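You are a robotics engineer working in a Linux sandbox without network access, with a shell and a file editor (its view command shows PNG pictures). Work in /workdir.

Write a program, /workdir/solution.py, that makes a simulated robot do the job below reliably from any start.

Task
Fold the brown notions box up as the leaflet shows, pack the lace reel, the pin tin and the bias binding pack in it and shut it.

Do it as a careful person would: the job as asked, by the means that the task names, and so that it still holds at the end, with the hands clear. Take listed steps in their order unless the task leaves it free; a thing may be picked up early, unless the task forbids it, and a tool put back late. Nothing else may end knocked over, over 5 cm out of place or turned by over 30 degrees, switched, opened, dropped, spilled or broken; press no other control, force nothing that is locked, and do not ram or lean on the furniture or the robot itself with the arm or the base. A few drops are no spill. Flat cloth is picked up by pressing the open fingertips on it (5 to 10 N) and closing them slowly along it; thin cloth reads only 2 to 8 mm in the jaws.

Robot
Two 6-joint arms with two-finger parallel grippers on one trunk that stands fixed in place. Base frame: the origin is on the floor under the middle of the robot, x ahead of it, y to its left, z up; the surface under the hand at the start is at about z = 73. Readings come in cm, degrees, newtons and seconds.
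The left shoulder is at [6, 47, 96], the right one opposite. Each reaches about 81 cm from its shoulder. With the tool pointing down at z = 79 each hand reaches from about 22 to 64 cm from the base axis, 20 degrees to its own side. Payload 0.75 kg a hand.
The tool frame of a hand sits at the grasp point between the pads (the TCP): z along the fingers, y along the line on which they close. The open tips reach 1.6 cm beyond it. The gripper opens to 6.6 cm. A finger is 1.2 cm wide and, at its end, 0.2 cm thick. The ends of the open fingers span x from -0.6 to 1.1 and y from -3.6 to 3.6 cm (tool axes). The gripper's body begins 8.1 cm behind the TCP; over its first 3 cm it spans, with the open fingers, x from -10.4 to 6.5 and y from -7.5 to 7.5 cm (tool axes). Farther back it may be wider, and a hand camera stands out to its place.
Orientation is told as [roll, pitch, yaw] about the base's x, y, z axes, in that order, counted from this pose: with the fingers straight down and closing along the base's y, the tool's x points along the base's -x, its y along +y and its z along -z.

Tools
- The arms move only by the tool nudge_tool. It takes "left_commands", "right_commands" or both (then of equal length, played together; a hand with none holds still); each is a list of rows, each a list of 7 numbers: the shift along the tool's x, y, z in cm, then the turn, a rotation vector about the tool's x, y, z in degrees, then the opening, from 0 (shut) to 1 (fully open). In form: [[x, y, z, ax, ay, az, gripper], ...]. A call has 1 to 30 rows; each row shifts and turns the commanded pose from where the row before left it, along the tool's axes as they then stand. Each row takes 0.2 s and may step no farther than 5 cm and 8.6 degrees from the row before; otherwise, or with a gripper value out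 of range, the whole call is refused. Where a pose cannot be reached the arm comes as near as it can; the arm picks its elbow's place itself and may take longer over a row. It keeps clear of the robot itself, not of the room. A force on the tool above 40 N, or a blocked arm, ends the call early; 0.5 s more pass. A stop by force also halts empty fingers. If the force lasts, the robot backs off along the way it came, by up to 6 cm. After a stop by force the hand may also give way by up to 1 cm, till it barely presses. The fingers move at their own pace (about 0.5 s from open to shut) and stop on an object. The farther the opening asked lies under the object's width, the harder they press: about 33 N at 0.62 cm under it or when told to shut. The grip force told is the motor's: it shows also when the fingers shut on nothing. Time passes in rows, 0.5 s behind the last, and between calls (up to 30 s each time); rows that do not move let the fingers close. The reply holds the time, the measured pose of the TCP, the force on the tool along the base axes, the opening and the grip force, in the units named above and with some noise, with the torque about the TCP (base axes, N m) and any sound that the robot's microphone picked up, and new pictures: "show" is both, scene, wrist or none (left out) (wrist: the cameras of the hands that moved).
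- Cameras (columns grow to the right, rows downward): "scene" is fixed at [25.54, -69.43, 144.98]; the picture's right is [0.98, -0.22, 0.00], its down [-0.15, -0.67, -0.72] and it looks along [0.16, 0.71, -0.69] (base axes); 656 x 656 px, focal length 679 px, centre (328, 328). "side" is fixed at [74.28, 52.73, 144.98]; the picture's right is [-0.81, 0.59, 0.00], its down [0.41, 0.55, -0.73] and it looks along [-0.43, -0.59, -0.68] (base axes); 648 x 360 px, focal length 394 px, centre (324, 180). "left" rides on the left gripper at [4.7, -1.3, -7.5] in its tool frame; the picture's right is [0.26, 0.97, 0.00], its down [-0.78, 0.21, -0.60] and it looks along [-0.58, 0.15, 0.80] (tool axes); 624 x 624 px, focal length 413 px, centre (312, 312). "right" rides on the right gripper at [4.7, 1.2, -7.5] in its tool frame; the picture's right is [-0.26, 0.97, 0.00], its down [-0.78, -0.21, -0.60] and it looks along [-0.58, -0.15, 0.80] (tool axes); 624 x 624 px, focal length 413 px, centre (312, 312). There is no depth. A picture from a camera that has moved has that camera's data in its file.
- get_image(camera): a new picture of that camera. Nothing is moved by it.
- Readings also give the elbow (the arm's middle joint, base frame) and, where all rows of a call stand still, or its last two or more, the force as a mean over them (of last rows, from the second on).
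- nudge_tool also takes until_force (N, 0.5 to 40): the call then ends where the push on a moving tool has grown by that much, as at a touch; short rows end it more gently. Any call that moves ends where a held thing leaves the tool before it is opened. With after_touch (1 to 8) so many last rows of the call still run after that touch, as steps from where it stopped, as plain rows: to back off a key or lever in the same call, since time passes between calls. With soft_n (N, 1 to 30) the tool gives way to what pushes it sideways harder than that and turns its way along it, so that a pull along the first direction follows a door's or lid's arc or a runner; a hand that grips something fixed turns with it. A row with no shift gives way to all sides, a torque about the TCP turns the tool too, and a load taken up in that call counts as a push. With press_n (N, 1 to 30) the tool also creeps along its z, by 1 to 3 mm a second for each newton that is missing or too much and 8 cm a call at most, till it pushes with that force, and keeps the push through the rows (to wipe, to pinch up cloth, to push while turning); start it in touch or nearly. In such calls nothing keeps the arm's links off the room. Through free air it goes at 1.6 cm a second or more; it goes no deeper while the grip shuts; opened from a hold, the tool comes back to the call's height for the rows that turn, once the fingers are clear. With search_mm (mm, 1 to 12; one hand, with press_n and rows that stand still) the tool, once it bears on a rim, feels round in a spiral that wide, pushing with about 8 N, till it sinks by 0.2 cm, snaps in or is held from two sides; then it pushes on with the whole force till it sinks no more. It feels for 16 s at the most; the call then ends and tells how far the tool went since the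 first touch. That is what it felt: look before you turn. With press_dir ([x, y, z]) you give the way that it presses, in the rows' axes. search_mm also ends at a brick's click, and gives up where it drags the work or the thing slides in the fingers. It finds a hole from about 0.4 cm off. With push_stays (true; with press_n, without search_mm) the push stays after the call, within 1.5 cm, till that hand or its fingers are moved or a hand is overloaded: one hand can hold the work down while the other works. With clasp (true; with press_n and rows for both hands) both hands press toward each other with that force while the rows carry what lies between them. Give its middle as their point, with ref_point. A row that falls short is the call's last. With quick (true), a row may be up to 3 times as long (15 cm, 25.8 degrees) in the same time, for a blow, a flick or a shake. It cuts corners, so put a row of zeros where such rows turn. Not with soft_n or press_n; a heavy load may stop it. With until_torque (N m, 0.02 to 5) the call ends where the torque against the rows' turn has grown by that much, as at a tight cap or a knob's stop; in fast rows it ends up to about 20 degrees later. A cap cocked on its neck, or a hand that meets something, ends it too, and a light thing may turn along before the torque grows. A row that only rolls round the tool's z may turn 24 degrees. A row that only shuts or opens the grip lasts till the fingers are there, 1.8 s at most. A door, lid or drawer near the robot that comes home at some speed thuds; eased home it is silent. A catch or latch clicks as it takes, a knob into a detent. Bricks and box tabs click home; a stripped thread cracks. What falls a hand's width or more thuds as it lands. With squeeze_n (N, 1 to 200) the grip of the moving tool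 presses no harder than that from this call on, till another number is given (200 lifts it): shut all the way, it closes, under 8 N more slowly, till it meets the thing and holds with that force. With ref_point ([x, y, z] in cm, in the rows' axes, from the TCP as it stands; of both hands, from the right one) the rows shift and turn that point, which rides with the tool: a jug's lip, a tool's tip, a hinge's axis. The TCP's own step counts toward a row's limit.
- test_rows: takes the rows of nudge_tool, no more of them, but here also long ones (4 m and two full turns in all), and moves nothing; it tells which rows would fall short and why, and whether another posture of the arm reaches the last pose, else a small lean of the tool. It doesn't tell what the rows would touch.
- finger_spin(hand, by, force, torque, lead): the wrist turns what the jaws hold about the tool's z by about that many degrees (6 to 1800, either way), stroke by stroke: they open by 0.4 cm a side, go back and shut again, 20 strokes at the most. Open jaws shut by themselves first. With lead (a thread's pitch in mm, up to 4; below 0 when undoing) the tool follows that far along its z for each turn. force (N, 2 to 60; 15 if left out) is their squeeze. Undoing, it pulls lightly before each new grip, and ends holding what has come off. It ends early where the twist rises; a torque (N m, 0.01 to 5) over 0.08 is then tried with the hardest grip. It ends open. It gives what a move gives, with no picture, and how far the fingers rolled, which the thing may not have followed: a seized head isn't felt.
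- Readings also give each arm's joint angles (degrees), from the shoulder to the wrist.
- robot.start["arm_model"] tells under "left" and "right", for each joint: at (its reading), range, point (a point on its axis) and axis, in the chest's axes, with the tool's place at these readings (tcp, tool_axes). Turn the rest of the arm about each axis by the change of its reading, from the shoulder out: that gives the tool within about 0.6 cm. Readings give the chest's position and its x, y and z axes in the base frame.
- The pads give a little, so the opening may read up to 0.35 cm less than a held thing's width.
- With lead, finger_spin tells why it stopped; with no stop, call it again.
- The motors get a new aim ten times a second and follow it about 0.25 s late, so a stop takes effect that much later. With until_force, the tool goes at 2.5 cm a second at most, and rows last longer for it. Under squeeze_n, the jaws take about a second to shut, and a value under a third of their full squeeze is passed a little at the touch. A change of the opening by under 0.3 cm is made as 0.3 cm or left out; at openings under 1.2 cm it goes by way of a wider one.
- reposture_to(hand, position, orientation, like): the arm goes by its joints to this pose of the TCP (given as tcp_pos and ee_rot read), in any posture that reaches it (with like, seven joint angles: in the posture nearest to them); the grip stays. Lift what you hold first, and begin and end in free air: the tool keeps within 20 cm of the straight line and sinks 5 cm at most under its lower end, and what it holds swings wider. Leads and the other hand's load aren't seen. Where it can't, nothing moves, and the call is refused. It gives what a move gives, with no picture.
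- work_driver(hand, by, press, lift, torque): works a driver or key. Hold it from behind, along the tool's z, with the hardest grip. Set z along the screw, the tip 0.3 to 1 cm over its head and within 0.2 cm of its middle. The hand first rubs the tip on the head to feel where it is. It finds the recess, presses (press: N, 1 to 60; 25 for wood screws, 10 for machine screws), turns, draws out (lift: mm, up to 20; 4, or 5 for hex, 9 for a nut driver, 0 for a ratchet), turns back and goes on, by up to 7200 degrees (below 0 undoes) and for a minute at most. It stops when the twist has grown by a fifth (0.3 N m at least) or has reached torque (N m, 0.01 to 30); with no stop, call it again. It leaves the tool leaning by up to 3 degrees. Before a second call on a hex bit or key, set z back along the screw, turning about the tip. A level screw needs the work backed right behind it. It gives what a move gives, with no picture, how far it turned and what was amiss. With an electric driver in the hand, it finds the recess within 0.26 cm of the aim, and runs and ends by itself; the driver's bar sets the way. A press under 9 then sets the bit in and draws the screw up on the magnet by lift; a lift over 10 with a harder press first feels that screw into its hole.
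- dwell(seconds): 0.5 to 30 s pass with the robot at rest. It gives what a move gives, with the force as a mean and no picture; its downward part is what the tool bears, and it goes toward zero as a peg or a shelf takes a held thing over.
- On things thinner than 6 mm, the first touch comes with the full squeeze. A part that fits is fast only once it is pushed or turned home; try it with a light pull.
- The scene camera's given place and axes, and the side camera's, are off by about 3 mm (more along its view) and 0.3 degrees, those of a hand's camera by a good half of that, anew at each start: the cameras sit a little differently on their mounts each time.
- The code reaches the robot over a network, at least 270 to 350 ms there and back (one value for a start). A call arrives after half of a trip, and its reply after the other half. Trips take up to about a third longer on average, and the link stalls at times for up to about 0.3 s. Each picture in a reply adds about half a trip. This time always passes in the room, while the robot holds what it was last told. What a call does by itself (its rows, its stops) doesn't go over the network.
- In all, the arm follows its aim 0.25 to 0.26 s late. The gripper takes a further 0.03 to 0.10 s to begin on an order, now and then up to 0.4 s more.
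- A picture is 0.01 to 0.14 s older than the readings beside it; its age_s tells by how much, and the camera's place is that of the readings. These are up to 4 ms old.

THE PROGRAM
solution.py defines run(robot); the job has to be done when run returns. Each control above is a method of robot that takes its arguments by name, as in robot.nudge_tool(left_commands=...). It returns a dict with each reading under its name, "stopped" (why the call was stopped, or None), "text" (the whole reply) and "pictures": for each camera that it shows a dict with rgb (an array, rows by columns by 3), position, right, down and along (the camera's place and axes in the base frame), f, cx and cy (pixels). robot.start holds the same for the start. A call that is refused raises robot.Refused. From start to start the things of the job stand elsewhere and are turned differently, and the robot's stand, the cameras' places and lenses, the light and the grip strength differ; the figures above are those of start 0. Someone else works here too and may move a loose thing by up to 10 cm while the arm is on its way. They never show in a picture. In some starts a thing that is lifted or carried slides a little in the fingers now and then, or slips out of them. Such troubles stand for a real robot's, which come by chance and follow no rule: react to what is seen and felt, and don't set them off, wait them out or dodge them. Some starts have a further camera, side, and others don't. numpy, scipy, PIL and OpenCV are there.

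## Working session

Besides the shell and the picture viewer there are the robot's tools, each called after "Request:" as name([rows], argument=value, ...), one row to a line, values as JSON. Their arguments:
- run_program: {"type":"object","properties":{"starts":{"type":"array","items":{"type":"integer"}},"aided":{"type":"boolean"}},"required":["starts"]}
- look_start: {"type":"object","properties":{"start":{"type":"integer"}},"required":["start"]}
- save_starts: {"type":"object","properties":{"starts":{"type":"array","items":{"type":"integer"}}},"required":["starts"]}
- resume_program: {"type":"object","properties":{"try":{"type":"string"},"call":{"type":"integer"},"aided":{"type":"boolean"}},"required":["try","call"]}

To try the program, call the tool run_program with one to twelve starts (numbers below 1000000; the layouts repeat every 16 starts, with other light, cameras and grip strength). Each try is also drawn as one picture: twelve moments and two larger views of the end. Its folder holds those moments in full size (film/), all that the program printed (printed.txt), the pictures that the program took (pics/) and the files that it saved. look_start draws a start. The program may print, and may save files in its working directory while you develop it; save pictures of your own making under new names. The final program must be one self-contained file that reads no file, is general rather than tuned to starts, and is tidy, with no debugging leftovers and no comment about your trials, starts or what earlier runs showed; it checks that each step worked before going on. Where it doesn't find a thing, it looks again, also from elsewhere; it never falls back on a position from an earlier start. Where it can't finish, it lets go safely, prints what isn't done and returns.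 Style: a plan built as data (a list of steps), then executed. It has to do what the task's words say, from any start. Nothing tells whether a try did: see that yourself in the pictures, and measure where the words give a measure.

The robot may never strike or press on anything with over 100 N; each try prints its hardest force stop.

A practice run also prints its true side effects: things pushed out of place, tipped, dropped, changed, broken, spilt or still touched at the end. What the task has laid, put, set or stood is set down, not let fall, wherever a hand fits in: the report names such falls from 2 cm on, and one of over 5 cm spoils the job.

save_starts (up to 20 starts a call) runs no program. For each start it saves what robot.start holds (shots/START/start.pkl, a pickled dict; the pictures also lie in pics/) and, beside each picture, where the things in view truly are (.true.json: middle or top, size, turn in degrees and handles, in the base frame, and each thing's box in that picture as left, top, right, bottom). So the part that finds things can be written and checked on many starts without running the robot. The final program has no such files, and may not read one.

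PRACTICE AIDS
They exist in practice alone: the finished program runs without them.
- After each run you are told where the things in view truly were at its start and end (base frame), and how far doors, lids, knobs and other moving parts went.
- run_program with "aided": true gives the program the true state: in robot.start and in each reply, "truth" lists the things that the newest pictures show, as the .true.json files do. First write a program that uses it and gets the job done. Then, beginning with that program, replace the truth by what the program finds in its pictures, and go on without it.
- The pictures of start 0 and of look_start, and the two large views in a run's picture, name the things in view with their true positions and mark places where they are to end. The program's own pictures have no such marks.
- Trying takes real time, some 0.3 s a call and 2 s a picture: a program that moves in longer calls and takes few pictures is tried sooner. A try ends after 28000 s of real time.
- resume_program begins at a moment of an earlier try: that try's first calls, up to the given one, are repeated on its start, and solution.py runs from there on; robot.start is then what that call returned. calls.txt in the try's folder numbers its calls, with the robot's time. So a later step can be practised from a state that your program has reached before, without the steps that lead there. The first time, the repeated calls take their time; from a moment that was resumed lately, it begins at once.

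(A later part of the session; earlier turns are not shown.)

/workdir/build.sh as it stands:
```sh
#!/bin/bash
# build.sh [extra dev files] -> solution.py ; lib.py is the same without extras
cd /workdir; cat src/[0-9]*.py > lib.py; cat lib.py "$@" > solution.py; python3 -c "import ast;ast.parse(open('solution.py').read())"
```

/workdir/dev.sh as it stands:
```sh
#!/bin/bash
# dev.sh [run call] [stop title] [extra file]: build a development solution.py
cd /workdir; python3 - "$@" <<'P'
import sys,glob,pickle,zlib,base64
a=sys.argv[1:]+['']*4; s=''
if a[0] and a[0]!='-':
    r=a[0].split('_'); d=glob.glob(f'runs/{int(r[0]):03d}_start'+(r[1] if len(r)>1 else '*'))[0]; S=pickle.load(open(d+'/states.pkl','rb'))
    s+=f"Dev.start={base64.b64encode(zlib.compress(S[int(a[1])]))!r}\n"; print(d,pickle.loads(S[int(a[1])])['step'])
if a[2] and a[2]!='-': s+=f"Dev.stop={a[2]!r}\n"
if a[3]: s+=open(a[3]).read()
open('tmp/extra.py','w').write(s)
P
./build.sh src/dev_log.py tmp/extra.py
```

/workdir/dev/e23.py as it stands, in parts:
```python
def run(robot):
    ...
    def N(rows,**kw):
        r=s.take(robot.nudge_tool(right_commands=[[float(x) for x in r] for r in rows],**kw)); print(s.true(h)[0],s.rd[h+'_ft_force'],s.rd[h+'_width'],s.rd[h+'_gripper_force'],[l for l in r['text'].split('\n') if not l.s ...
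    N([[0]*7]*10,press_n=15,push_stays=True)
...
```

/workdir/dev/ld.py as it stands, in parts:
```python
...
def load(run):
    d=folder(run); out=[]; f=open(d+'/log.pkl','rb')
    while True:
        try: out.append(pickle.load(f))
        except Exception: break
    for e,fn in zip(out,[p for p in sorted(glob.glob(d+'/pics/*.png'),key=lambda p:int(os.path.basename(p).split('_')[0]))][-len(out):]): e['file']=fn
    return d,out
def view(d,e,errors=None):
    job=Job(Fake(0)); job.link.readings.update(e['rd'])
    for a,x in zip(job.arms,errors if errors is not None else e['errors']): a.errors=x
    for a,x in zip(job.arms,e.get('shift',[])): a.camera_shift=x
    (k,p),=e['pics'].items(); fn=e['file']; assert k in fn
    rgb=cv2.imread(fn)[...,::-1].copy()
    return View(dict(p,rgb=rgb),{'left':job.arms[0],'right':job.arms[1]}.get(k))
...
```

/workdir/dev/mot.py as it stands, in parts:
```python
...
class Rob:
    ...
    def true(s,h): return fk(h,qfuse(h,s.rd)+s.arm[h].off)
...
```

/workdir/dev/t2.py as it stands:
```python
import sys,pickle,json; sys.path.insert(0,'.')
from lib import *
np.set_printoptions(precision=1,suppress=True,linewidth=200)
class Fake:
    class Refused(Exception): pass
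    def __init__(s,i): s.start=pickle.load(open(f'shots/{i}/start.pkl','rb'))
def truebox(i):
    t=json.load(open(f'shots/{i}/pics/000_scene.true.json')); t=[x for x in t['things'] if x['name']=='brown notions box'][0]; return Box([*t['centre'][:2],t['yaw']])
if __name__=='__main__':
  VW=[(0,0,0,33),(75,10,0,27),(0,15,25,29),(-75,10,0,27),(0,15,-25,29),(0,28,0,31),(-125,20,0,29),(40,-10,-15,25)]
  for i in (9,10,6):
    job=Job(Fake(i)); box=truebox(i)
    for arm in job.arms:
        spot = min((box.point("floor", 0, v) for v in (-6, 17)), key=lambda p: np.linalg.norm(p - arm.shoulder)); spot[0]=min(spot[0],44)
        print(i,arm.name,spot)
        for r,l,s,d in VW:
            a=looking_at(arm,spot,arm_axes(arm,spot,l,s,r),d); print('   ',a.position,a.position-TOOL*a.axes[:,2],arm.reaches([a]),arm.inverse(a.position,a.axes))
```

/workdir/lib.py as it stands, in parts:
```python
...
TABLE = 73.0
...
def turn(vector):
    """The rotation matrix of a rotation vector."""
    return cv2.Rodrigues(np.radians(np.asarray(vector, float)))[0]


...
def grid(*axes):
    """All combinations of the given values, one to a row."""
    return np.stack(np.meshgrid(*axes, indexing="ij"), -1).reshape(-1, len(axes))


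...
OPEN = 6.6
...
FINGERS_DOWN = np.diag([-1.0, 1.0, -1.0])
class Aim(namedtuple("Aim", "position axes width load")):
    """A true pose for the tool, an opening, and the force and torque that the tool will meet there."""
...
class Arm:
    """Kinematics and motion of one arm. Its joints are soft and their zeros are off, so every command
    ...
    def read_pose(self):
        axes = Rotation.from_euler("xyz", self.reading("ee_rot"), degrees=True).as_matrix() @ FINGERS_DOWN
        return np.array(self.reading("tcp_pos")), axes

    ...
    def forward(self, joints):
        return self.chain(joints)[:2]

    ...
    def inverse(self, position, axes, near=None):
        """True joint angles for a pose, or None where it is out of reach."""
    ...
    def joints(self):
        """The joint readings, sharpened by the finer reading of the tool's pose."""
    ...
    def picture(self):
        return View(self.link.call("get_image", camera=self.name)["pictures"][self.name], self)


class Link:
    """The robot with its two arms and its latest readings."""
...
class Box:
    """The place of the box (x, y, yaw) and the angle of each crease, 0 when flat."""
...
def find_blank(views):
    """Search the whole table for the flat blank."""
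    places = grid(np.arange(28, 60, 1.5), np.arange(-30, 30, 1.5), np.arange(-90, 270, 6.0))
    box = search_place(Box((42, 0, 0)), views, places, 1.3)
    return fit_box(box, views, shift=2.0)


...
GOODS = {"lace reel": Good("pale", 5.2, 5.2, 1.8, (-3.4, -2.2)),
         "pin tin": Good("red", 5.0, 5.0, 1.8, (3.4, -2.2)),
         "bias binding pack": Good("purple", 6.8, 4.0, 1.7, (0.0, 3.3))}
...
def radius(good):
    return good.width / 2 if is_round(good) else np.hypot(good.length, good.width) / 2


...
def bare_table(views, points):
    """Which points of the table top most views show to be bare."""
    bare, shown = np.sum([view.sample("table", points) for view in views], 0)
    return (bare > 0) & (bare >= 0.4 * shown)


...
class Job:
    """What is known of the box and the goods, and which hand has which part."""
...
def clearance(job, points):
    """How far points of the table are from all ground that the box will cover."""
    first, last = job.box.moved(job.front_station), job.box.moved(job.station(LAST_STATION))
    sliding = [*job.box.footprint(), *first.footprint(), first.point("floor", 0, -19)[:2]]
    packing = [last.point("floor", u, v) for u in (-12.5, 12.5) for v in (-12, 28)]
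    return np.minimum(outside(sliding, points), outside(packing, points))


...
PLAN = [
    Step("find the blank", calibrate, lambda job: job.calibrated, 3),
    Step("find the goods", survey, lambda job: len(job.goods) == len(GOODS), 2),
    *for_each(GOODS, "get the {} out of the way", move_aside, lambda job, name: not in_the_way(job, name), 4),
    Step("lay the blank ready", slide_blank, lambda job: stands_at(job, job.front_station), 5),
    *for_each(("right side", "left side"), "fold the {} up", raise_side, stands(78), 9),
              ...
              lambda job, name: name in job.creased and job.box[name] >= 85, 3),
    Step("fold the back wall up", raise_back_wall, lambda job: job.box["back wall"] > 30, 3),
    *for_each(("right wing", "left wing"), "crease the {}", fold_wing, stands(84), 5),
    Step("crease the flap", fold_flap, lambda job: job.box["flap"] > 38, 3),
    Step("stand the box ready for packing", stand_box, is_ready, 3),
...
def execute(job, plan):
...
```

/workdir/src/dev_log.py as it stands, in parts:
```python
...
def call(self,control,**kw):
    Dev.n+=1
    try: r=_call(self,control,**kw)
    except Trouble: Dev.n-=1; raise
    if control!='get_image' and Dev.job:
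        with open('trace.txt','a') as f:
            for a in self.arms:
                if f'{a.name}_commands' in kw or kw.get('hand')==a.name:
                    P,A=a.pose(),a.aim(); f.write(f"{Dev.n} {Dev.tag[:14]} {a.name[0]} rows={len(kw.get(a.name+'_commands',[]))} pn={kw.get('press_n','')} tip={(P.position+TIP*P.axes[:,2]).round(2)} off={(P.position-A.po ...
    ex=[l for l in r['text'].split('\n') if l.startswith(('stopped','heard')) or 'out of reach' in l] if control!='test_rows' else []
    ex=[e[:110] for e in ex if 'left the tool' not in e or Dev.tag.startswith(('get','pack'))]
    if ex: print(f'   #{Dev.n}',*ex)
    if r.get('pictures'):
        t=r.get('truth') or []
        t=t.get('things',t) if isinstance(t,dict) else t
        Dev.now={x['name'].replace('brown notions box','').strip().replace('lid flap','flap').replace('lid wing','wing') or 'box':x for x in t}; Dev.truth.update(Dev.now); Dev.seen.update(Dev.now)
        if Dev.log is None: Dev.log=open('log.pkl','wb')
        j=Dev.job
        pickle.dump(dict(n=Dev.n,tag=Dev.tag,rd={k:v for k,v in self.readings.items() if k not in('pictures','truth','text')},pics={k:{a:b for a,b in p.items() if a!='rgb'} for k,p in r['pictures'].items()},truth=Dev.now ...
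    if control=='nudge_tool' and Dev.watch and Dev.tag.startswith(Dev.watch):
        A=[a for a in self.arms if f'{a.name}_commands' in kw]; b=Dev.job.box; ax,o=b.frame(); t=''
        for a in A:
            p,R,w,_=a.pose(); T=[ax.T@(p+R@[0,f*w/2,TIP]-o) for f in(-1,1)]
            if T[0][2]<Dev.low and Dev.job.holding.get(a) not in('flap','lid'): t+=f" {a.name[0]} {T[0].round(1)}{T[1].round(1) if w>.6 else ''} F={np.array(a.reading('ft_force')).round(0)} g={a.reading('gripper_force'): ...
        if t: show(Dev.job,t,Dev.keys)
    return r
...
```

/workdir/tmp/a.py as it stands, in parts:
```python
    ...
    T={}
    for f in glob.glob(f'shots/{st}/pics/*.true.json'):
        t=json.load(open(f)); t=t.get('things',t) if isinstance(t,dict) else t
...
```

Request:
run_program(starts=[6,0,11,13], aided=true)

```text
start 6: the program crashed; ended at 96 s after 56 calls; force stops 0; side effects: none; picture: runs/107_start6/film.png
truly, at the start (base frame, cm): brown notions box middle [43.5, -15.4, 73.1], turned 163.0 degrees; lace reel middle [55.2, 22.4, 73.9], turned -66.0 degrees; brown notions box inside top [43.5, -15.5, 73.3], turned 163.0 degrees; pin tin middle [37.2, -50.7, 73.9], turned 96.0 degrees; bias binding pack middle [44.5, 16.5, 73.8], turned 170.0 degrees; brown notions box left lid wing middle [47.9, -35.9, 73.1], turned to 0.0 degrees (shut 90.0, open 0.0); brown notions box lid middle [38.4, -32.7, 73.1], turned to -0.0 degrees (shut 90.0, open 0.0); brown notions box left back ear middle [51.5, -27.4, 73.1], turned to 0.0 degrees (shut 90.0, open 0.0); brown notions box back wall middle [40.9, -24.3, 73.1], turned to -0.0 degrees (shut 90.0, open 0.0); brown notions box lid flap middle [36.0, -40.7, 73.1], turned to 0.0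 degrees (shut 90.0, open 0.0); brown notions box left side middle [54.1, -18.5, 73.1], turned to 0.0 degrees (shut 90.0, open 0.0); brown notions box right lid wing middle [28.7, -30.2, 73.1], turned to 0.0 degrees (shut 90.0, open 0.0); brown notions box right front ear middle [35.6, -3.1, 73.1], turned to -0.0 degrees (shut 90.0, open 0.0); brown notions box right back ear middle [30.3, -21.1, 73.1], turned to 0.0 degrees (shut 90.0, open 0.0); brown notions box inner wall middle [47.7, -1.2, 73.1], turned to -0.0 degrees (shut 90.0, open 0.0); brown notions box wall top middle [47.0, -3.8, 73.1], turned to -0.0 degrees (shut 90.0, open 0.0)
truly, at the end (base frame, cm): brown notions box middle [43.5, -15.4, 73.1], turned 163.0 degrees; lace reel middle [55.2, 22.4, 73.9], turned -66.0 degrees; brown notions box inside top [43.5, -15.5, 73.3], turned 163.0 degrees; pin tin middle [37.2, -50.7, 73.9], turned 96.0 degrees; bias binding pack middle [44.5, 16.5, 73.8], turned 170.0 degrees; brown notions box right lid wing middle [28.7, -30.2, 73.1], turned to 0.0 degrees (shut 90.0, open 0.0); brown notions box lid middle [38.4, -32.7, 73.1], turned to -0.0 degrees (shut 90.0, open 0.0); brown notions box lid flap middle [36.0, -40.7, 73.1], turned to 0.0 degrees (shut 90.0, open 0.0); brown notions box right back ear middle [30.3, -21.1, 73.1], turned to 0.0 degrees (shut 90.0, open 0.0); brown notions box back wall middle [40.9, -24.3, 73.1], turned to -0.0 degrees (shut 90.0, open 0.0); folded red blouse middle [46.8, 41.5, 75.7], turned -89.0 degrees; brown notions box left lid wing middle [47.9, -35.9, 73.1], turned to 0.0 degrees (shut 90.0, open 0.0); folded red blouse middle [47.5, 40.7, 73.9], turned -91.0 degrees; brown notions box right side middle [32.9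, -12.2, 73.1], turned to 0.0 degrees (shut 90.0, open 0.0); brown notions box left back ear middle [51.5, -27.4, 73.1], turned to 0.0 degrees (shut 90.0, open 0.0); brown notions box left side middle [54.1, -18.5, 73.1], turned to 0.0 degrees (shut 90.0, open 0.0)
truly, parts that move: brown notions box left lid wing turns from 90 (shut) to 0 (open) degrees: 0 at the start, 0 to 0 on the way, 0 at the end; brown notions box lid turns from 90 (shut) to 0 (open) degrees: -0 at the start, -0 to -0 on the way, -0 at the end; brown notions box left back ear turns from 90 (shut) to 0 (open) degrees: 0 at the start, 0 to 0 on the way, 0 at the end; brown notions box back wall turns from 90 (shut) to 0 (open) degrees: -0 at the start, -0 to -0 on the way, -0 at the end; brown notions box lid flap turns from 90 (shut) to 0 (open) degrees: 0 at the start, 0 to 0 on the way, 0 at the end; brown notions box left side turns from 90 (shut) to 0 (open) degrees: 0 at the start, 0 to 0 on the way, 0 at the end; brown notions box right lid wing turns from 90 (shut) to 0 (open) degrees: 0 at the start, 0 to 0 on the way, 0 at the end; brown notions box right front ear turns from 90 (shut) to 0 (open) degrees: -0 at the start, -0 to -0 on the way, -0 at the end
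0:find the blank #42 t=72 [ 43.4 -15.9 162.9] [-0.1 -0.5 -0.1]
42:find the goods #56 t=96 [ 43.4 -15.9 162.9] [-0.1 -0.5 -0.1]
Traceback (most recent call last):
  File "solution.py", line 2280, in run
    try: execute(job,PLAN[first:])
         ~~~~~~~^^^^^^^^^^^^^^^^^^
  File "solution.py", line 2194, in execute
    if not carry_out(job, step):
           ~~~~~~~~~^^^^^^^^^^^
  File "solution.py", line 2266, in carry_out
    return _carry(job,step._replace(action=act))
  File "solution.py", line 2182, in carry_out
    if step.done(job):
       ~~~~~~~~~^^^^^
  File "solution.py", line 2146, in <lambda>
    *for_each(GOODS, "get the {} out of the way", move_aside, lambda job, name: not in_the_way(job, name), 4),
                                                                                    ~~~~~~~~~~^^^^^^^^^^^
  File "solution.py", line 1323, in in_the_way
    return (name not in job.goods or clearance(job, [job.goods[name][:2]])[0] < radius(GOODS[name]) + 1.5
                                     ~~~~~~~~~^^^^^^^^^^^^^^^^^^^^^^^^^^^^
  File "solution.py", line 1318, in clearance
    return np.minimum(outside(sliding, points), outside(packing, points))
                                                ~~~~~~~^^^^^^^^^^^^^^^^^
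  File "solution.py", line 78, in outside
    hull = cv2.convexHull(np.float32(corners)[:, :2])
cv2.error: OpenCV(4.12.0) /io/opencv/modules/imgproc/src/convhull.cpp:143: error: (-215:Assertion failed) total >= 0 && (depth == CV_32F || depth == CV_32S) in function 'convexHull'

start 0: the program crashed; ended at 99 s after 56 calls; force stops 0; side effects: none; picture: runs/107_start0/film.png
truly, at the start (base frame, cm): brown notions box middle [44.3, -9.5, 73.1], turned -12.0 degrees; lace reel middle [39.6, 27.9, 73.9], turned -58.0 degrees; brown notions box inside top [44.3, -9.4, 73.3], turned -12.0 degrees; pin tin middle [42.2, -35.8, 73.9], turned -175.0 degrees; bias binding pack middle [36.0, 19.7, 73.8], turned -165.0 degrees; brown notions box front wall middle [42.4, -18.7, 73.1], turned to -0.0 degrees (shut 90.0, open 0.0); brown notions box wall top middle [41.8, -21.3, 73.1], turned to -0.0 degrees (shut 90.0, open 0.0); brown notions box left front ear middle [31.5, -16.6, 73.1], turned to -0.0 degrees (shut 90.0, open 0.0); brown notions box inner wall middle [41.3, -24.0, 73.1], turned to 0.0 degrees (shut 90.0, open 0.0); brown notions box left side middle [33.4, -7.3, 73.1], turned to 0.0 degrees (shut 90.0, open 0.0); brown notions box right front ear middle [53.2, -21.1, 73.1], turned to -0.0 degrees (shut 90.0, open 0.0); brown notions box left lid wing middle [38.2, 10.5, 73.1], turned to 0.0 degrees (shut 90.0, open 0.0); brown notions box right side middle [55.1, -11.8, 73.1], turned to 0.0 degrees (shut 90.0, open 0.0); brown notions box back wall middle [46.2, -0.4, 73.1], turned to -0.0 degrees (shut 90.0, open 0.0); brown notions box left back ear middle [35.3, 1.8, 73.1], turned to 0.0 degrees (shut 90.0, open 0.0);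 brown notions box lid middle [48.0, 8.2, 73.1], turned to -0.0 degrees (shut 90.0, open 0.0)
truly, at the end (base frame, cm): brown notions box middle [44.3, -9.5, 73.1], turned -12.0 degrees; lace reel middle [39.6, 27.9, 73.9], turned -58.0 degrees; brown notions box inside top [44.3, -9.4, 73.3], turned -12.0 degrees; pin tin middle [42.2, -35.8, 73.9], turned -175.0 degrees; brown notions box inner wall middle [41.3, -24.0, 73.1], turned to 0.0 degrees (shut 90.0, open 0.0); brown notions box wall top middle [41.8, -21.3, 73.1], turned to -0.0 degrees (shut 90.0, open 0.0); brown notions box left front ear middle [31.5, -16.6, 73.1], turned to -0.0 degrees (shut 90.0, open 0.0); brown notions box front wall middle [42.4, -18.7, 73.1], turned to -0.0 degrees (shut 90.0, open 0.0); folded red blouse middle [46.8, 51.5, 75.7], turned -89.0 degrees; folded red blouse middle [47.5, 50.7, 73.9], turned -91.0 degrees; brown notions box left lid wing middle [38.2, 10.5, 73.1], turned to 0.0 degrees (shut 90.0, open 0.0); brown notions box right front ear middle [53.2, -21.1, 73.1], turned to -0.0 degrees (shut 90.0, open 0.0); brown notions box lid flap middle [49.7, 16.4, 73.1], turned to 0.0 degrees (shut 90.0, open 0.0); brown notions box left side middle [33.4, -7.3, 73.1], turned to 0.0 degrees (shut 90.0, open 0.0); brown notions box lid middle [48.0, 8.2, 73.1], turned to -0.0 degrees (shut 90.0, open 0.0); button bowl middle [49.0, -67.0, 87.4], turned 0.0 degrees
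truly, parts that move: brown notions box front wall turns from 90 (shut) to 0 (open) degrees: -0 at the start, -0 to -0 on the way, -0 at the end; brown notions box wall top turns from 90 (shut) to 0 (open) degrees: -0 at the start, -0 to -0 on the way, -0 at the end; brown notions box left front ear turns from 90 (shut) to 0 (open) degrees: -0 at the start, -0 to -0 on the way, -0 at the end; brown notions box inner wall turns from 90 (shut) to 0 (open) degrees: 0 at the start, 0 to 0 on the way, 0 at the end; brown notions box left side turns from 90 (shut) to 0 (open) degrees: 0 at the start, 0 to 0 on the way, 0 at the end; brown notions box right front ear turns from 90 (shut) to 0 (open) degrees: -0 at the start, -0 to -0 on the way, -0 at the end; brown notions box left lid wing turns from 90 (shut) to 0 (open) degrees: 0 at the start, 0 to 0 on the way, 0 at the end; brown notions box right side turns from 90 (shut) to 0 (open) degrees: 0 at the start, 0 to 0 on the way, 0 at the end
0:find the blank #42 t=73 [ 43.8  -9.6 -12.3] [-0.5 -0.1 -0.3]
42:find the goods #56 t=99 [ 43.8  -9.6 -12.3] [-0.5 -0.1 -0.3]
Traceback (most recent call last):
  File "solution.py", line 2280, in run
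    try: execute(job,PLAN[first:])
         ~~~~~~~^^^^^^^^^^^^^^^^^^
  File "solution.py", line 2194, in execute
    if not carry_out(job, step):
           ~~~~~~~~~^^^^^^^^^^^
  File "solution.py", line 2266, in carry_out
    return _carry(job,step._replace(action=act))
  File "solution.py", line 2182, in carry_out
    if step.done(job):
       ~~~~~~~~~^^^^^
  File "solution.py", line 2146, in <lambda>
    *for_each(GOODS, "get the {} out of the way", move_aside, lambda job, name: not in_the_way(job, name), 4),
                                                                                    ~~~~~~~~~~^^^^^^^^^^^
  File "solution.py", line 1323, in in_the_way
    return (name not in job.goods or clearance(job, [job.goods[name][:2]])[0] < radius(GOODS[name]) + 1.5
                                     ~~~~~~~~~^^^^^^^^^^^^^^^^^^^^^^^^^^^^
  File "solution.py", line 1318, in clearance
    return np.minimum(outside(sliding, points), outside(packing, points))
                                                ~~~~~~~^^^^^^^^^^^^^^^^^
  File "solution.py", line 78, in outside
    hull = cv2.convexHull(np.float32(corners)[:, :2])
cv2.error: OpenCV(4.12.0) /io/opencv/modules/imgproc/src/convhull.cpp:143: error: (-215:Assertion failed) total >= 0 && (depth == CV_32F || depth == CV_32S) in function 'convexHull'

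start 11: the program crashed; ended at 96 s after 56 calls; force stops 0; side effects: none; picture: runs/107_start11/film.png
truly, at the start (base frame, cm): brown notions box middle [41.5, 4.6, 73.1], turned -34.0 degrees; lace reel middle [48.5, 40.4, 73.9], turned -113.0 degrees; brown notions box inside top [41.6, 4.7, 73.3], turned -34.0 degrees; pin tin middle [56.6, -18.8, 73.9], turned -37.0 degrees; bias binding pack middle [62.7, 37.3, 73.8], turned -102.0 degrees; brown notions box left lid wing middle [43.5, 25.5, 73.1], turned to 0.0 degrees (shut 90.0, open 0.0); brown notions box left back ear middle [37.5, 18.5, 73.1], turned to 0.0 degrees (shut 90.0, open 0.0); brown notions box lid middle [51.7, 19.6, 73.1], turned to -0.0 degrees (shut 90.0, open 0.0); brown notions box back wall middle [46.7, 12.3, 73.1], turned to -0.0 degrees (shut 90.0, open 0.0); brown notions box front wall middle [36.3, -3.1, 73.1], turned to -0.0 degrees (shut 90.0, open 0.0); brown notions box wall top middle [34.8, -5.4, 73.1], turned to -0.0 degrees (shut 90.0, open 0.0); brown notions box inner wall middle [33.3, -7.7, 73.1], turned to 0.0 degrees (shut 90.0, open 0.0); brown notions box lid flap middle [56.3, 26.6, 73.1], turned to 0.0 degrees (shut 90.0, open 0.0); brown notions box left side middle [32.3, 10.8, 73.1], turned to 0.0 degrees (shut 90.0, open 0.0); brown notions box left front ear middle [27.1, 2.9, 73.1], turned to -0.0 degrees (shut 90.0, open 0.0); brown notions box right front ear middle [45.4, -9.5, 73.1], turned to -0.0 degrees (shut 90.0, open 0.0)
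truly, at the end (base frame, cm): brown notions box middle [41.5, 4.6, 73.1], turned -34.0 degrees; lace reel middle [48.5, 40.4, 73.9], turned -113.0 degrees; brown notions box inside top [41.6, 4.7, 73.3], turned -34.0 degrees; pin tin middle [56.6, -18.8, 73.9], turned -37.0 degrees; bias binding pack middle [62.7, 37.3, 73.8], turned -102.0 degrees; brown notions box left lid wing middle [43.5, 25.5, 73.1], turned to 0.0 degrees (shut 90.0, open 0.0); brown notions box left back ear middle [37.5, 18.5, 73.1], turned to 0.0 degrees (shut 90.0, open 0.0); button middle [47.2, -55.7, 85.0], turned 100.0 degrees; button middle [49.7, -54.9, 85.0], turned 50.0 degrees; button bowl middle [49.0, -57.0, 87.4], turned 0.0 degrees; button middle [47.2, -58.3, 85.0], turned 150.0 degrees; brown notions box left side middle [32.3, 10.8, 73.1], turned to 0.0 degrees (shut 90.0, open 0.0); button middle [51.2, -57.0, 85.0], turned 0.0 degrees; button middle [49.7, -59.1, 85.0], turned -160.0 degrees; brown notions box inner wall middle [33.3, -7.7, 73.1], turned to 0.0 degrees (shut 90.0, open 0.0); brown notions box lid middle [51.7, 19.6, 73.1], turned to -0.0 degrees (shut 90.0, open 0.0)
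truly, parts that move: brown notions box left lid wing turns from 90 (shut) to 0 (open) degrees: 0 at the start, 0 to 0 on the way, 0 at the end; brown notions box left back ear turns from 90 (shut) to 0 (open) degrees: 0 at the start, 0 to 0 on the way, 0 at the end; brown notions box lid turns from 90 (shut) to 0 (open) degrees: -0 at the start, -0 to -0 on the way, -0 at the end; brown notions box back wall turns from 90 (shut) to 0 (open) degrees: -0 at the start, -0 to -0 on the way, -0 at the end; brown notions box front wall turns from 90 (shut) to 0 (open) degrees: -0 at the start, -0 to -0 on the way, -0 at the end; brown notions box wall top turns from 90 (shut) to 0 (open) degrees: -0 at the start, -0 to -0 on the way, -0 at the end; brown notions box inner wall turns from 90 (shut) to 0 (open) degrees: 0 at the start, 0 to 0 on the way, 0 at the end; brown notions box lid flap turns from 90 (shut) to 0 (open) degrees: 0 at the start, 0 to 0 on the way, 0 at the end
0:find the blank #42 t=72 [ 41.8   4.3 -34.3] [ 0.3 -0.3 -0.3]
42:find the goods #56 t=96 [ 41.8   4.3 -34.3] [ 0.3 -0.3 -0.3]
Traceback (most recent call last):
  File "solution.py", line 2280, in run
    try: execute(job,PLAN[first:])
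         ~~~~~~~^^^^^^^^^^^^^^^^^^
  File "solution.py", line 2194, in execute
    if not carry_out(job, step):
           ~~~~~~~~~^^^^^^^^^^^
  File "solution.py", line 2266, in carry_out
    return _carry(job,step._replace(action=act))
  File "solution.py", line 2182, in carry_out
    if step.done(job):
       ~~~~~~~~~^^^^^
  File "solution.py", line 2146, in <lambda>
    *for_each(GOODS, "get the {} out of the way", move_aside, lambda job, name: not in_the_way(job, name), 4),
                                                                                    ~~~~~~~~~~^^^^^^^^^^^
  File "solution.py", line 1323, in in_the_way
    return (name not in job.goods or clearance(job, [job.goods[name][:2]])[0] < radius(GOODS[name]) + 1.5
                                     ~~~~~~~~~^^^^^^^^^^^^^^^^^^^^^^^^^^^^
  File "solution.py", line 1318, in clearance
    return np.minimum(outside(sliding, points), outside(packing, points))
                                                ~~~~~~~^^^^^^^^^^^^^^^^^
  File "solution.py", line 78, in outside
    hull = cv2.convexHull(np.float32(corners)[:, :2])
cv2.error: OpenCV(4.12.0) /io/opencv/modules/imgproc/src/convhull.cpp:143: error: (-215:Assertion failed) total >= 0 && (depth == CV_32F || depth == CV_32S) in function 'convexHull'

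start 13: the program crashed; ended at 97 s after 56 calls; force stops 0; side effects: none; picture: runs/107_start13/film.png
truly, at the start (base frame, cm): brown notions box middle [38.1, -4.3, 73.1], turned 35.0 degrees; lace reel middle [40.6, 38.3, 73.9], turned 8.0 degrees; brown notions box inside top [38.0, -4.1, 73.3], turned 35.0 degrees; pin tin middle [31.2, -34.2, 73.9], turned -76.0 degrees; bias binding pack middle [41.6, 29.5, 73.8], turned 83.0 degrees; brown notions box left side middle [29.0, -10.5, 73.1], turned to 0.0 degrees (shut 90.0, open 0.0); brown notions box left front ear middle [34.4, -18.3, 73.1], turned to -0.0 degrees (shut 90.0, open 0.0); brown notions box right lid wing middle [35.9, 16.6, 73.1], turned to 0.0 degrees (shut 90.0, open 0.0); brown notions box lid middle [27.8, 10.7, 73.1], turned to -0.0 degrees (shut 90.0, open 0.0); brown notions box front wall middle [43.4, -11.9, 73.1], turned to -0.0 degrees (shut 90.0, open 0.0); brown notions box lid flap middle [23.1, 17.5, 73.1], turned to 0.0 degrees (shut 90.0, open 0.0); brown notions box wall top middle [44.9, -14.2, 73.1], turned to -0.0 degrees (shut 90.0, open 0.0); brown notions box left back ear middle [23.7, -2.9, 73.1], turned to 0.0 degrees (shut 90.0, open 0.0); brown notions box inner wall middle [46.4, -16.4, 73.1], turned to -0.0 degrees (shut 90.0, open 0.0); brown notions box right back ear middle [41.9, 9.6, 73.1], turned to 0.0 degrees (shut 90.0, open 0.0); brown notions box back wall middle [32.8, 3.4, 73.1], turned to -0.0 degrees (shut 90.0, open 0.0)
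truly, at the end (base frame, cm): brown notions box middle [38.1, -4.3, 73.1], turned 35.0 degrees; lace reel middle [40.6, 38.3, 73.9], turned 8.0 degrees; brown notions box inside top [38.0, -4.1, 73.3], turned 35.0 degrees; pin tin middle [31.2, -34.2, 73.9], turned -76.0 degrees; bias binding pack middle [41.6, 29.5, 73.8], turned 83.0 degrees; brown notions box left front ear middle [34.4, -18.3, 73.1], turned to -0.0 degrees (shut 90.0, open 0.0); brown notions box lid flap middle [23.1, 17.5, 73.1], turned to 0.0 degrees (shut 90.0, open 0.0); brown notions box right lid wing middle [35.9, 16.6, 73.1], turned to 0.0 degrees (shut 90.0, open 0.0); button bowl middle [44.0, -62.0, 87.4], turned 0.0 degrees; brown notions box lid middle [27.8, 10.7, 73.1], turned to -0.0 degrees (shut 90.0, open 0.0); brown notions box left side middle [29.0, -10.5, 73.1], turned to 0.0 degrees (shut 90.0, open 0.0); folded red blouse middle [41.8, 56.5, 75.7], turned -89.0 degrees; brown notions box inner wall middle [46.4, -16.4, 73.1], turned to -0.0 degrees (shut 90.0, open 0.0); brown notions box wall top middle [44.9, -14.2, 73.1], turned to -0.0 degrees (shut 90.0, open 0.0); folded red blouse middle [42.5, 55.7, 73.9], turned -91.0 degrees; brown notions box front wall middle [43.4, -11.9, 73.1], turned to -0.0 degrees (shut 90.0, open 0.0)
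truly, parts that move: brown notions box left side turns from 90 (shut) to 0 (open) degrees: 0 at the start, 0 to 0 on the way, 0 at the end; brown notions box left front ear turns from 90 (shut) to 0 (open) degrees: -0 at the start, -0 to -0 on the way, -0 at the end; brown notions box right lid wing turns from 90 (shut) to 0 (open) degrees: 0 at the start, 0 to 0 on the way, 0 at the end; brown notions box lid turns from 90 (shut) to 0 (open) degrees: -0 at the start, -0 to -0 on the way, -0 at the end; brown notions box front wall turns from 90 (shut) to 0 (open) degrees: -0 at the start, -0 to -0 on the way, -0 at the end; brown notions box lid flap turns from 90 (shut) to 0 (open) degrees: 0 at the start, 0 to 0 on the way, 0 at the end; brown notions box wall top turns from 90 (shut) to 0 (open) degrees: -0 at the start, -0 to -0 on the way, -0 at the end; brown notions box left back ear turns from 90 (shut) to 0 (open) degrees: 0 at the start, 0 to 0 on the way, 0 at the end
0:find the blank #42 t=72 [37.7 -3.9 34.9] [-0.4  0.4 -0.1]
42:find the goods #56 t=97 [37.7 -3.9 34.9] [-0.4  0.4 -0.1]
Traceback (most recent call last):
  File "solution.py", line 2280, in run
    try: execute(job,PLAN[first:])
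         ~~~~~~~^^^^^^^^^^^^^^^^^^
  File "solution.py", line 2194, in execute
    if not carry_out(job, step):
           ~~~~~~~~~^^^^^^^^^^^
  File "solution.py", line 2266, in carry_out
    return _carry(job,step._replace(action=act))
  File "solution.py", line 2182, in carry_out
    if step.done(job):
       ~~~~~~~~~^^^^^
  File "solution.py", line 2146, in <lambda>
    *for_each(GOODS, "get the {} out of the way", move_aside, lambda job, name: not in_the_way(job, name), 4),
                                                                                    ~~~~~~~~~~^^^^^^^^^^^
  File "solution.py", line 1323, in in_the_way
    return (name not in job.goods or clearance(job, [job.goods[name][:2]])[0] < radius(GOODS[name]) + 1.5
                                     ~~~~~~~~~^^^^^^^^^^^^^^^^^^^^^^^^^^^^
  File "solution.py", line 1318, in clearance
    return np.minimum(outside(sliding, points), outside(packing, points))
                                                ~~~~~~~^^^^^^^^^^^^^^^^^
  File "solution.py", line 78, in outside
    hull = cv2.convexHull(np.float32(corners)[:, :2])
cv2.error: OpenCV(4.12.0) /io/opencv/modules/imgproc/src/convhull.cpp:143: error: (-215:Assertion failed) total >= 0 && (depth == CV_32F || depth == CV_32S) in function 'convexHull'
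```

```bash
cd /workdir; sed -i 's/cv2.convexHull(np.float32(corners)\[:, :2\])/cv2.convexHull(np.float32([corner[:2] for corner in corners]))/' src/00_head.py; grep -n "class Fake" -A14 dev/t2.py; cat > dev/dry.py <<'E'
# python3 -m dev.dry [layouts]: run the plan on an ideal robot with ideal vision
from dev.hand import *
import lib,json,glob,pickle,sys,traceback
class Ref(Exception): pass
class Ideal:
    Refused=Ref
    def __init__(s,st):
        s.start=pickle.load(open(f'shots/{st}/start.pkl','rb')); s.r={k:v for k,v in s.start.items() if k!='pictures'}; s.t=0; s.job=None; s.worst={}; s.tag=''
    def put(s,a,p,R,w):
        q=a.inverse(p,R,a.joints())
        if q is None: print('   unreachable command',s.tag,a.name,p); return
        j=s.job; lo=0
        if j.grasp and j.grasp.arm is a: lo=GOODS[j.grasp.name].width
        elif a is j.front and j.box['front wall']>30 and (a in j.holding or s.tag.startswith(('roll','fold the back','stand','crease the r','crease the l','crease the f'))): lo=.84
        s.r.update({f'{a.name}_tcp_pos':p,f'{a.name}_ee_rot':Rotation.from_matrix(R@FINGERS_DOWN).as_euler('xyz',degrees=True),f'{a.name}_joint angles':np.insert(q*a.signs,2,0),f'{a.name}_width':max(w,lo),f'{a.name}_ft_force':a.load[:3]})
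        j.link.readings.update(s.r)
    def out(s): return dict(s.r,stopped=None,text='',time_s=s.t,heard='click' if s.tag.startswith('lock') else None)
    def check(s):
        A=[Aim(*a.read_pose(),a.width,None) for a in s.job.arms]
        if np.linalg.norm(A[0].position-A[1].position)<42:
            g=gap(A[0],1,A[1],-1)
            if g[0]<s.worst.get(s.tag,(2.5,))[0]: s.worst[s.tag]=g
    def nudge_tool(s,**k):
        n=len(k.get('left_commands') or k['right_commands']); C={a:a.read_pose() for a in s.job.arms}; C.update(getattr(s,'C',{}))
        for i in range(n):
            for a in s.job.arms:
                if f'{a.name}_commands' in k:
                    r=k[f'{a.name}_commands'][i]; p,R=C[a]; C[a]=p+R@r[:3],R@turn(r[3:6]); s.put(a,*C[a],r[6]*OPEN)
            if CHECK and i%2==0: s.check()
        for a in s.job.arms:
            if f'{a.name}_commands' in k: s.put(a,*a.forward(a.target),a.opening)
        s.C=C; s.t+=.2*n+.9; return s.out()
    def reposture_to(s,hand,position,orientation,like):
        a=s.job.arms[hand=='right']; R=Rotation.from_euler('xyz',orientation,degrees=True).as_matrix()@FINGERS_DOWN; s.C[a]=np.array(position),R; s.put(a,*s.C[a],a.opening); s.t+=1.5; return s.out()
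CHECK='-c' in sys.argv
for st in [int(x) for x in sys.argv[1:] if x[0]!='-'] or range(16):
    T={}
    for f in glob.glob(f'shots/{st}/pics/*.true.json'):
        t=json.load(open(f)); t=t.get('things',t) if isinstance(t,dict) else t
        T.update({x['name']:x for x in t})
    R=Ideal(st); job=R.job=Job(R); b=T['brown notions box']; true={n:np.array([*T[n]['centre'][:2],T[n]['yaw']]) for n in GOODS}
    nameof=lambda g:[n for n in GOODS if GOODS[n].colour==g.colour][0]
    Arm.picture=lambda s:None; Link.fixed_views=lambda s:[]
    lib.find_blank=lambda v:Box([*b['centre'][:2],b['yaw']]); job.box=lib.find_blank(0); lib.fit_calibration=lambda box,*a:box; lib.fits=lambda *a:True; lib.see=lambda *a,**k:True
    lib.spot_good=lambda g,v:true[nameof(g)].copy(); lib.spot_packed=lambda g,v,bx:true[nameof(g)].copy() if nameof(g) in job.placed else None
    lib.bare_table=lambda v,p:(p[:,0]>29)&(p[:,0]<68)&(np.abs(p[:,1])<(47 if st!=6 else 55))&((p[:,1]<32)|(st!=6))
    lib.fit_box=lambda b,*a,**k:b; lib.box_agreement=lambda b,*a:np.array([b['lid'],0.])
    sd=lib.__dict__.setdefault('_sd',lib.set_down)
    def set_down(job,goal,h): sd(job,goal,h); true[goal.name]=np.array([*goal.foot[:2],goal.direction-goal.skew])
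    lib.set_down=set_down
    co=lib.__dict__.setdefault('_co',lib.carry_out)
    def carry(job,step): R.tag=step.title; return co(job,step)
    lib.carry_out=carry
    print(st,end=' ')
    try: lib.execute(job,PLAN)
    except Exception: traceback.print_exc(limit=-3)
    print('   t=%.0f'%R.t,R.worst or '')
E
./build.sh; time python3 -m dev.dry 2>&1 | tail -60
```

```text
4:class Fake:
5-    class Refused(Exception): pass
6-    def __init__(s,i): s.start=pickle.load(open(f'shots/{i}/start.pkl','rb'))
7-def truebox(i):
8-    t=json.load(open(f'shots/{i}/pics/000_scene.true.json')); t=[x for x in t['things'] if x['name']=='brown notions box'][0]; return Box([*t['centre'][:2],t['yaw']])
9-if __name__=='__main__':
10-  VW=[(0,0,0,33),(75,10,0,27),(0,15,25,29),(-75,10,0,27),(0,15,-25,29),(0,28,0,31),(-125,20,0,29),(40,-10,-15,25)]
11-  for i in (9,10,6):
12-    job=Job(Fake(i)); box=truebox(i)
13-    for arm in job.arms:
14-        spot = min((box.point("floor", 0, v) for v in (-6, 17)), key=lambda p: np.linalg.norm(p - arm.shoulder)); spot[0]=min(spot[0],44)
15-        print(i,arm.name,spot)
16-        for r,l,s,d in VW:
17-            a=looking_at(arm,spot,arm_axes(arm,spot,l,s,r),d); print('   ',a.position,a.position-TOOL*a.axes[:,2],arm.reaches([a]),arm.inverse(a.position,a.axes))
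                   like=np.insert(self.target * self.signs, 2, 0).tolist())
                   ^^^^^^^^^^^^^^^^^^^^^^^^^^^^^^^^^^^^^^^^^^^^^^^^^^^^^^^^
  File "/workdir/lib.py", line 356, in call
    reply = getattr(self.robot, control)(**arguments)
  File "/workdir/dev/dry.py", line 34, in reposture_to
    a=s.job.arms[hand=='right']; R=Rotation.from_euler('xyz',orientation,degrees=True).as_matrix()@FINGERS_DOWN; s.C[a]=np.array(position),R; s.put(a,*s.C[a],a.opening); s.t+=1.5; return s.out()
                                                                                                                 ^^^
AttributeError: 'Ideal' object has no attribute 'C'
Traceback (most recent call last):
  File "/workdir/lib.py", line 307, in settle
    self.link.call("reposture_to", hand=self.name, position=position.tolist(), orientation=angles.tolist(),
    ~~~~~~~~~~~~~~^^^^^^^^^^^^^^^^^^^^^^^^^^^^^^^^^^^^^^^^^^^^^^^^^^^^^^^^^^^^^^^^^^^^^^^^^^^^^^^^^^^^^^^^^
  File "/workdir/lib.py", line 356, in call
    reply = getattr(self.robot, control)(**arguments)
  File "/workdir/dev/dry.py", line 34, in reposture_to
    a=s.job.arms[hand=='right']; R=Rotation.from_euler('xyz',orientation,degrees=True).as_matrix()@FINGERS_DOWN; s.C[a]=np.array(position),R; s.put(a,*s.C[a],a.opening); s.t+=1.5; return s.out()
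                                                                                                                 ^^^
AttributeError: 'Ideal' object has no attribute 'C'
Traceback (most recent call last):
  File "/workdir/lib.py", line 307, in settle
    self.link.call("reposture_to", hand=self.name, position=position.tolist(), orientation=angles.tolist(),
    ~~~~~~~~~~~~~~^^^^^^^^^^^^^^^^^^^^^^^^^^^^^^^^^^^^^^^^^^^^^^^^^^^^^^^^^^^^^^^^^^^^^^^^^^^^^^^^^^^^^^^^^
  File "/workdir/lib.py", line 356, in call
    reply = getattr(self.robot, control)(**arguments)
  File "/workdir/dev/dry.py", line 34, in reposture_to
    a=s.job.arms[hand=='right']; R=Rotation.from_euler('xyz',orientation,degrees=True).as_matrix()@FINGERS_DOWN; s.C[a]=np.array(position),R; s.put(a,*s.C[a],a.opening); s.t+=1.5; return s.out()
                                                                                                                 ^^^
AttributeError: 'Ideal' object has no attribute 'C'
Traceback (most recent call last):
  File "/workdir/lib.py", line 307, in settle
    self.link.call("reposture_to", hand=self.name, position=position.tolist(), orientation=angles.tolist(),
    ~~~~~~~~~~~~~~^^^^^^^^^^^^^^^^^^^^^^^^^^^^^^^^^^^^^^^^^^^^^^^^^^^^^^^^^^^^^^^^^^^^^^^^^^^^^^^^^^^^^^^^^
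  File "/workdir/lib.py", line 356, in call
    reply = getattr(self.robot, control)(**arguments)
  File "/workdir/dev/dry.py", line 34, in reposture_to
    a=s.job.arms[hand=='right']; R=Rotation.from_euler('xyz',orientation,degrees=True).as_matrix()@FINGERS_DOWN; s.C[a]=np.array(position),R; s.put(a,*s.C[a],a.opening); s.t+=1.5; return s.out()
                                                                                                                 ^^^
AttributeError: 'Ideal' object has no attribute 'C'
0    t=0 
1    t=0 
2    t=0 
3    t=0 
4    t=0 
5    t=0 
6    t=0 
7    t=0 
8    t=0 
9    t=0 
10    t=0 
11    t=0 
12    t=0 
13    t=0 
14    t=0 
15    t=0 
real	0m0.967s
user	0m0.770s
sys	0m0.118s
```

```bash
cd /workdir; sed -i "s/s.job=None; s.worst/s.job=None; s.C={}; s.worst/" dev/dry.py; export OMP_NUM_THREADS=1 OPENBLAS_NUM_THREADS=1; time python3 -m dev.dry 5 6 2>&1 | cut -c1-220 | tail -24
```

```text
5 The box is folded, packed and shut.
   t=900 
6 Not done: get the bias binding pack out of the way; lay the blank ready; fold the right side up; fold the left side up; fold the right front ear in; fold the left front ear in; fold the right back ear in; fold the left
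   t=166 
real	0m6.441s
user	0m6.271s
sys	0m0.053s
```

```bash
cd /workdir; export OMP_NUM_THREADS=1 OPENBLAS_NUM_THREADS=1; cat > tmp/a.py <<'E'
from dev.ld import *
ims=[]
for st in (6,0,11,13):
    d,L=load(f'107_{st}'); V=[view(d,e) for e in L if e['tag'].startswith('find the goods')]
    pts=grid(np.arange(20,76.0),np.arange(-60,61.0),[TABLE]); b=bare_table(V,pts); np.save(f'tmp/table_{st}.npy',b)
    ims.append(np.pad(b.reshape(56,121)[::-1,::-1]*200,2,constant_values=90))
cv2.imwrite('tmp/s.png',cv2.resize(np.uint8(np.vstack([np.hstack(ims[:2]),np.hstack(ims[2:])])),None,fx=4,fy=4,interpolation=0))
E
python3 -m tmp.a
python3 - <<'P'
s=open('dev/dry.py').read()
s=s.replace("lib.bare_table=lambda v,p:(p","lib.bare_table=lambda v,p:np.load(f'tmp/table_{st}.npy') if glob.glob(f'tmp/table_{st}.npy') else (p").replace("sd(job,goal,h); true","sd(job,goal,h); R.tag[0]=='g' and print(goal.name[:4],goal.foot[:2],'clear %.1f'%(clearance(job,[goal.foot])[0]-radius(GOODS[goal.name])),end='; '); true")
open('dev/dry.py','w').write(s)
P
(python3 -m dev.dry 0 1 2 3 4 5 6 7 > tmp/o1 2>&1 & python3 -m dev.dry 8 9 10 11 12 13 14 15 > tmp/o2 2>&1; wait); cat tmp/o1 tmp/o2 | grep -v "^   t=" | cut -c1-250
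```

```text
0 lace [40. 34.] clear 3.4; pin  [ 43. -37.] clear 2.7; bias [50. 35.] clear 3.1; The box is folded, packed and shut.
1 The box is folded, packed and shut.
2 pin  [ 53. -31.] clear 2.8; bias [42. 35.] clear 3.1; The box is folded, packed and shut.
3 pin  [ 51. -33.] clear 2.9; The box is folded, packed and shut.
4 bias [60. 30.] clear 3.1; The box is folded, packed and shut.
5 lace [63. 28.] clear 5.2; pin  [ 35. -38.] clear 2.9; bias [41. 35.] clear 3.1; The box is folded, packed and shut.
6 bias [61. 30.] clear 9.1; The box is folded, packed and shut.
7 The box is folded, packed and shut.
8 bias [44. 35.] clear 3.1; The box is folded, packed and shut.
9 pin  [ 35. -38.] clear 2.9; bias [35. 37.] clear 5.1; The box is folded, packed and shut.
10 The box is folded, packed and shut.
11 pin  [ 57. -22.] clear 2.7; The box is folded, packed and shut.
12 pin  [ 43. -37.] clear 2.7; bias [38. 35.] clear 3.1; The box is folded, packed and shut.
13 pin  [ 35. -38.] clear 2.9; bias [50. 35.] clear 3.1; The box is folded, packed and shut.
14 pin  [ 35. -38.] clear 2.9; The box is folded, packed and shut.
15 lace [58. 24.] clear 3.1; pin  [ 42. -37.] clear 2.5; The box is folded, packed and shut.
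```

View /workdir/tmp/s.png

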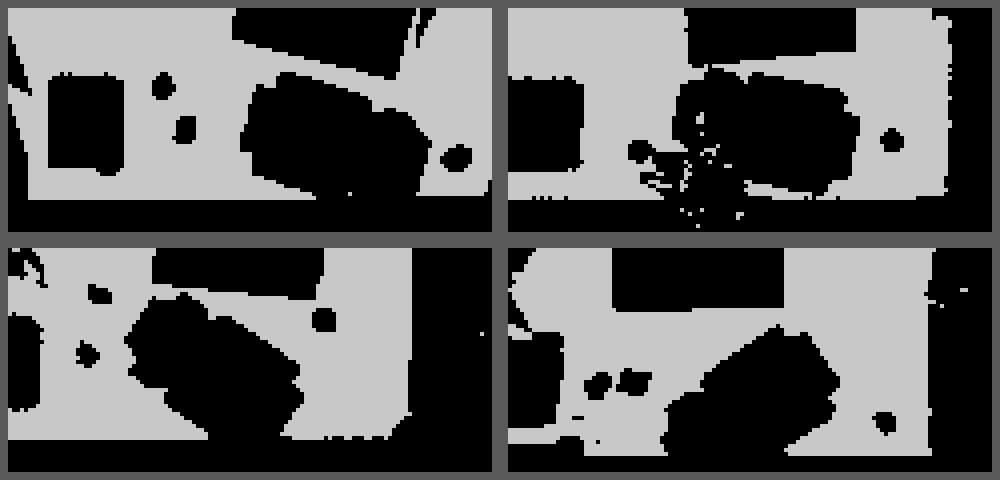

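```bash
cd /workdir; export OMP_NUM_THREADS=1 OPENBLAS_NUM_THREADS=1; cp lib.py tmp/lib_prev.py; (nice python3 -m dev.dry 6 0 11 13 -c > tmp/o1 2>&1 &) ; sleep 3; ./dev.sh - - -
```

```text
(no output)
```

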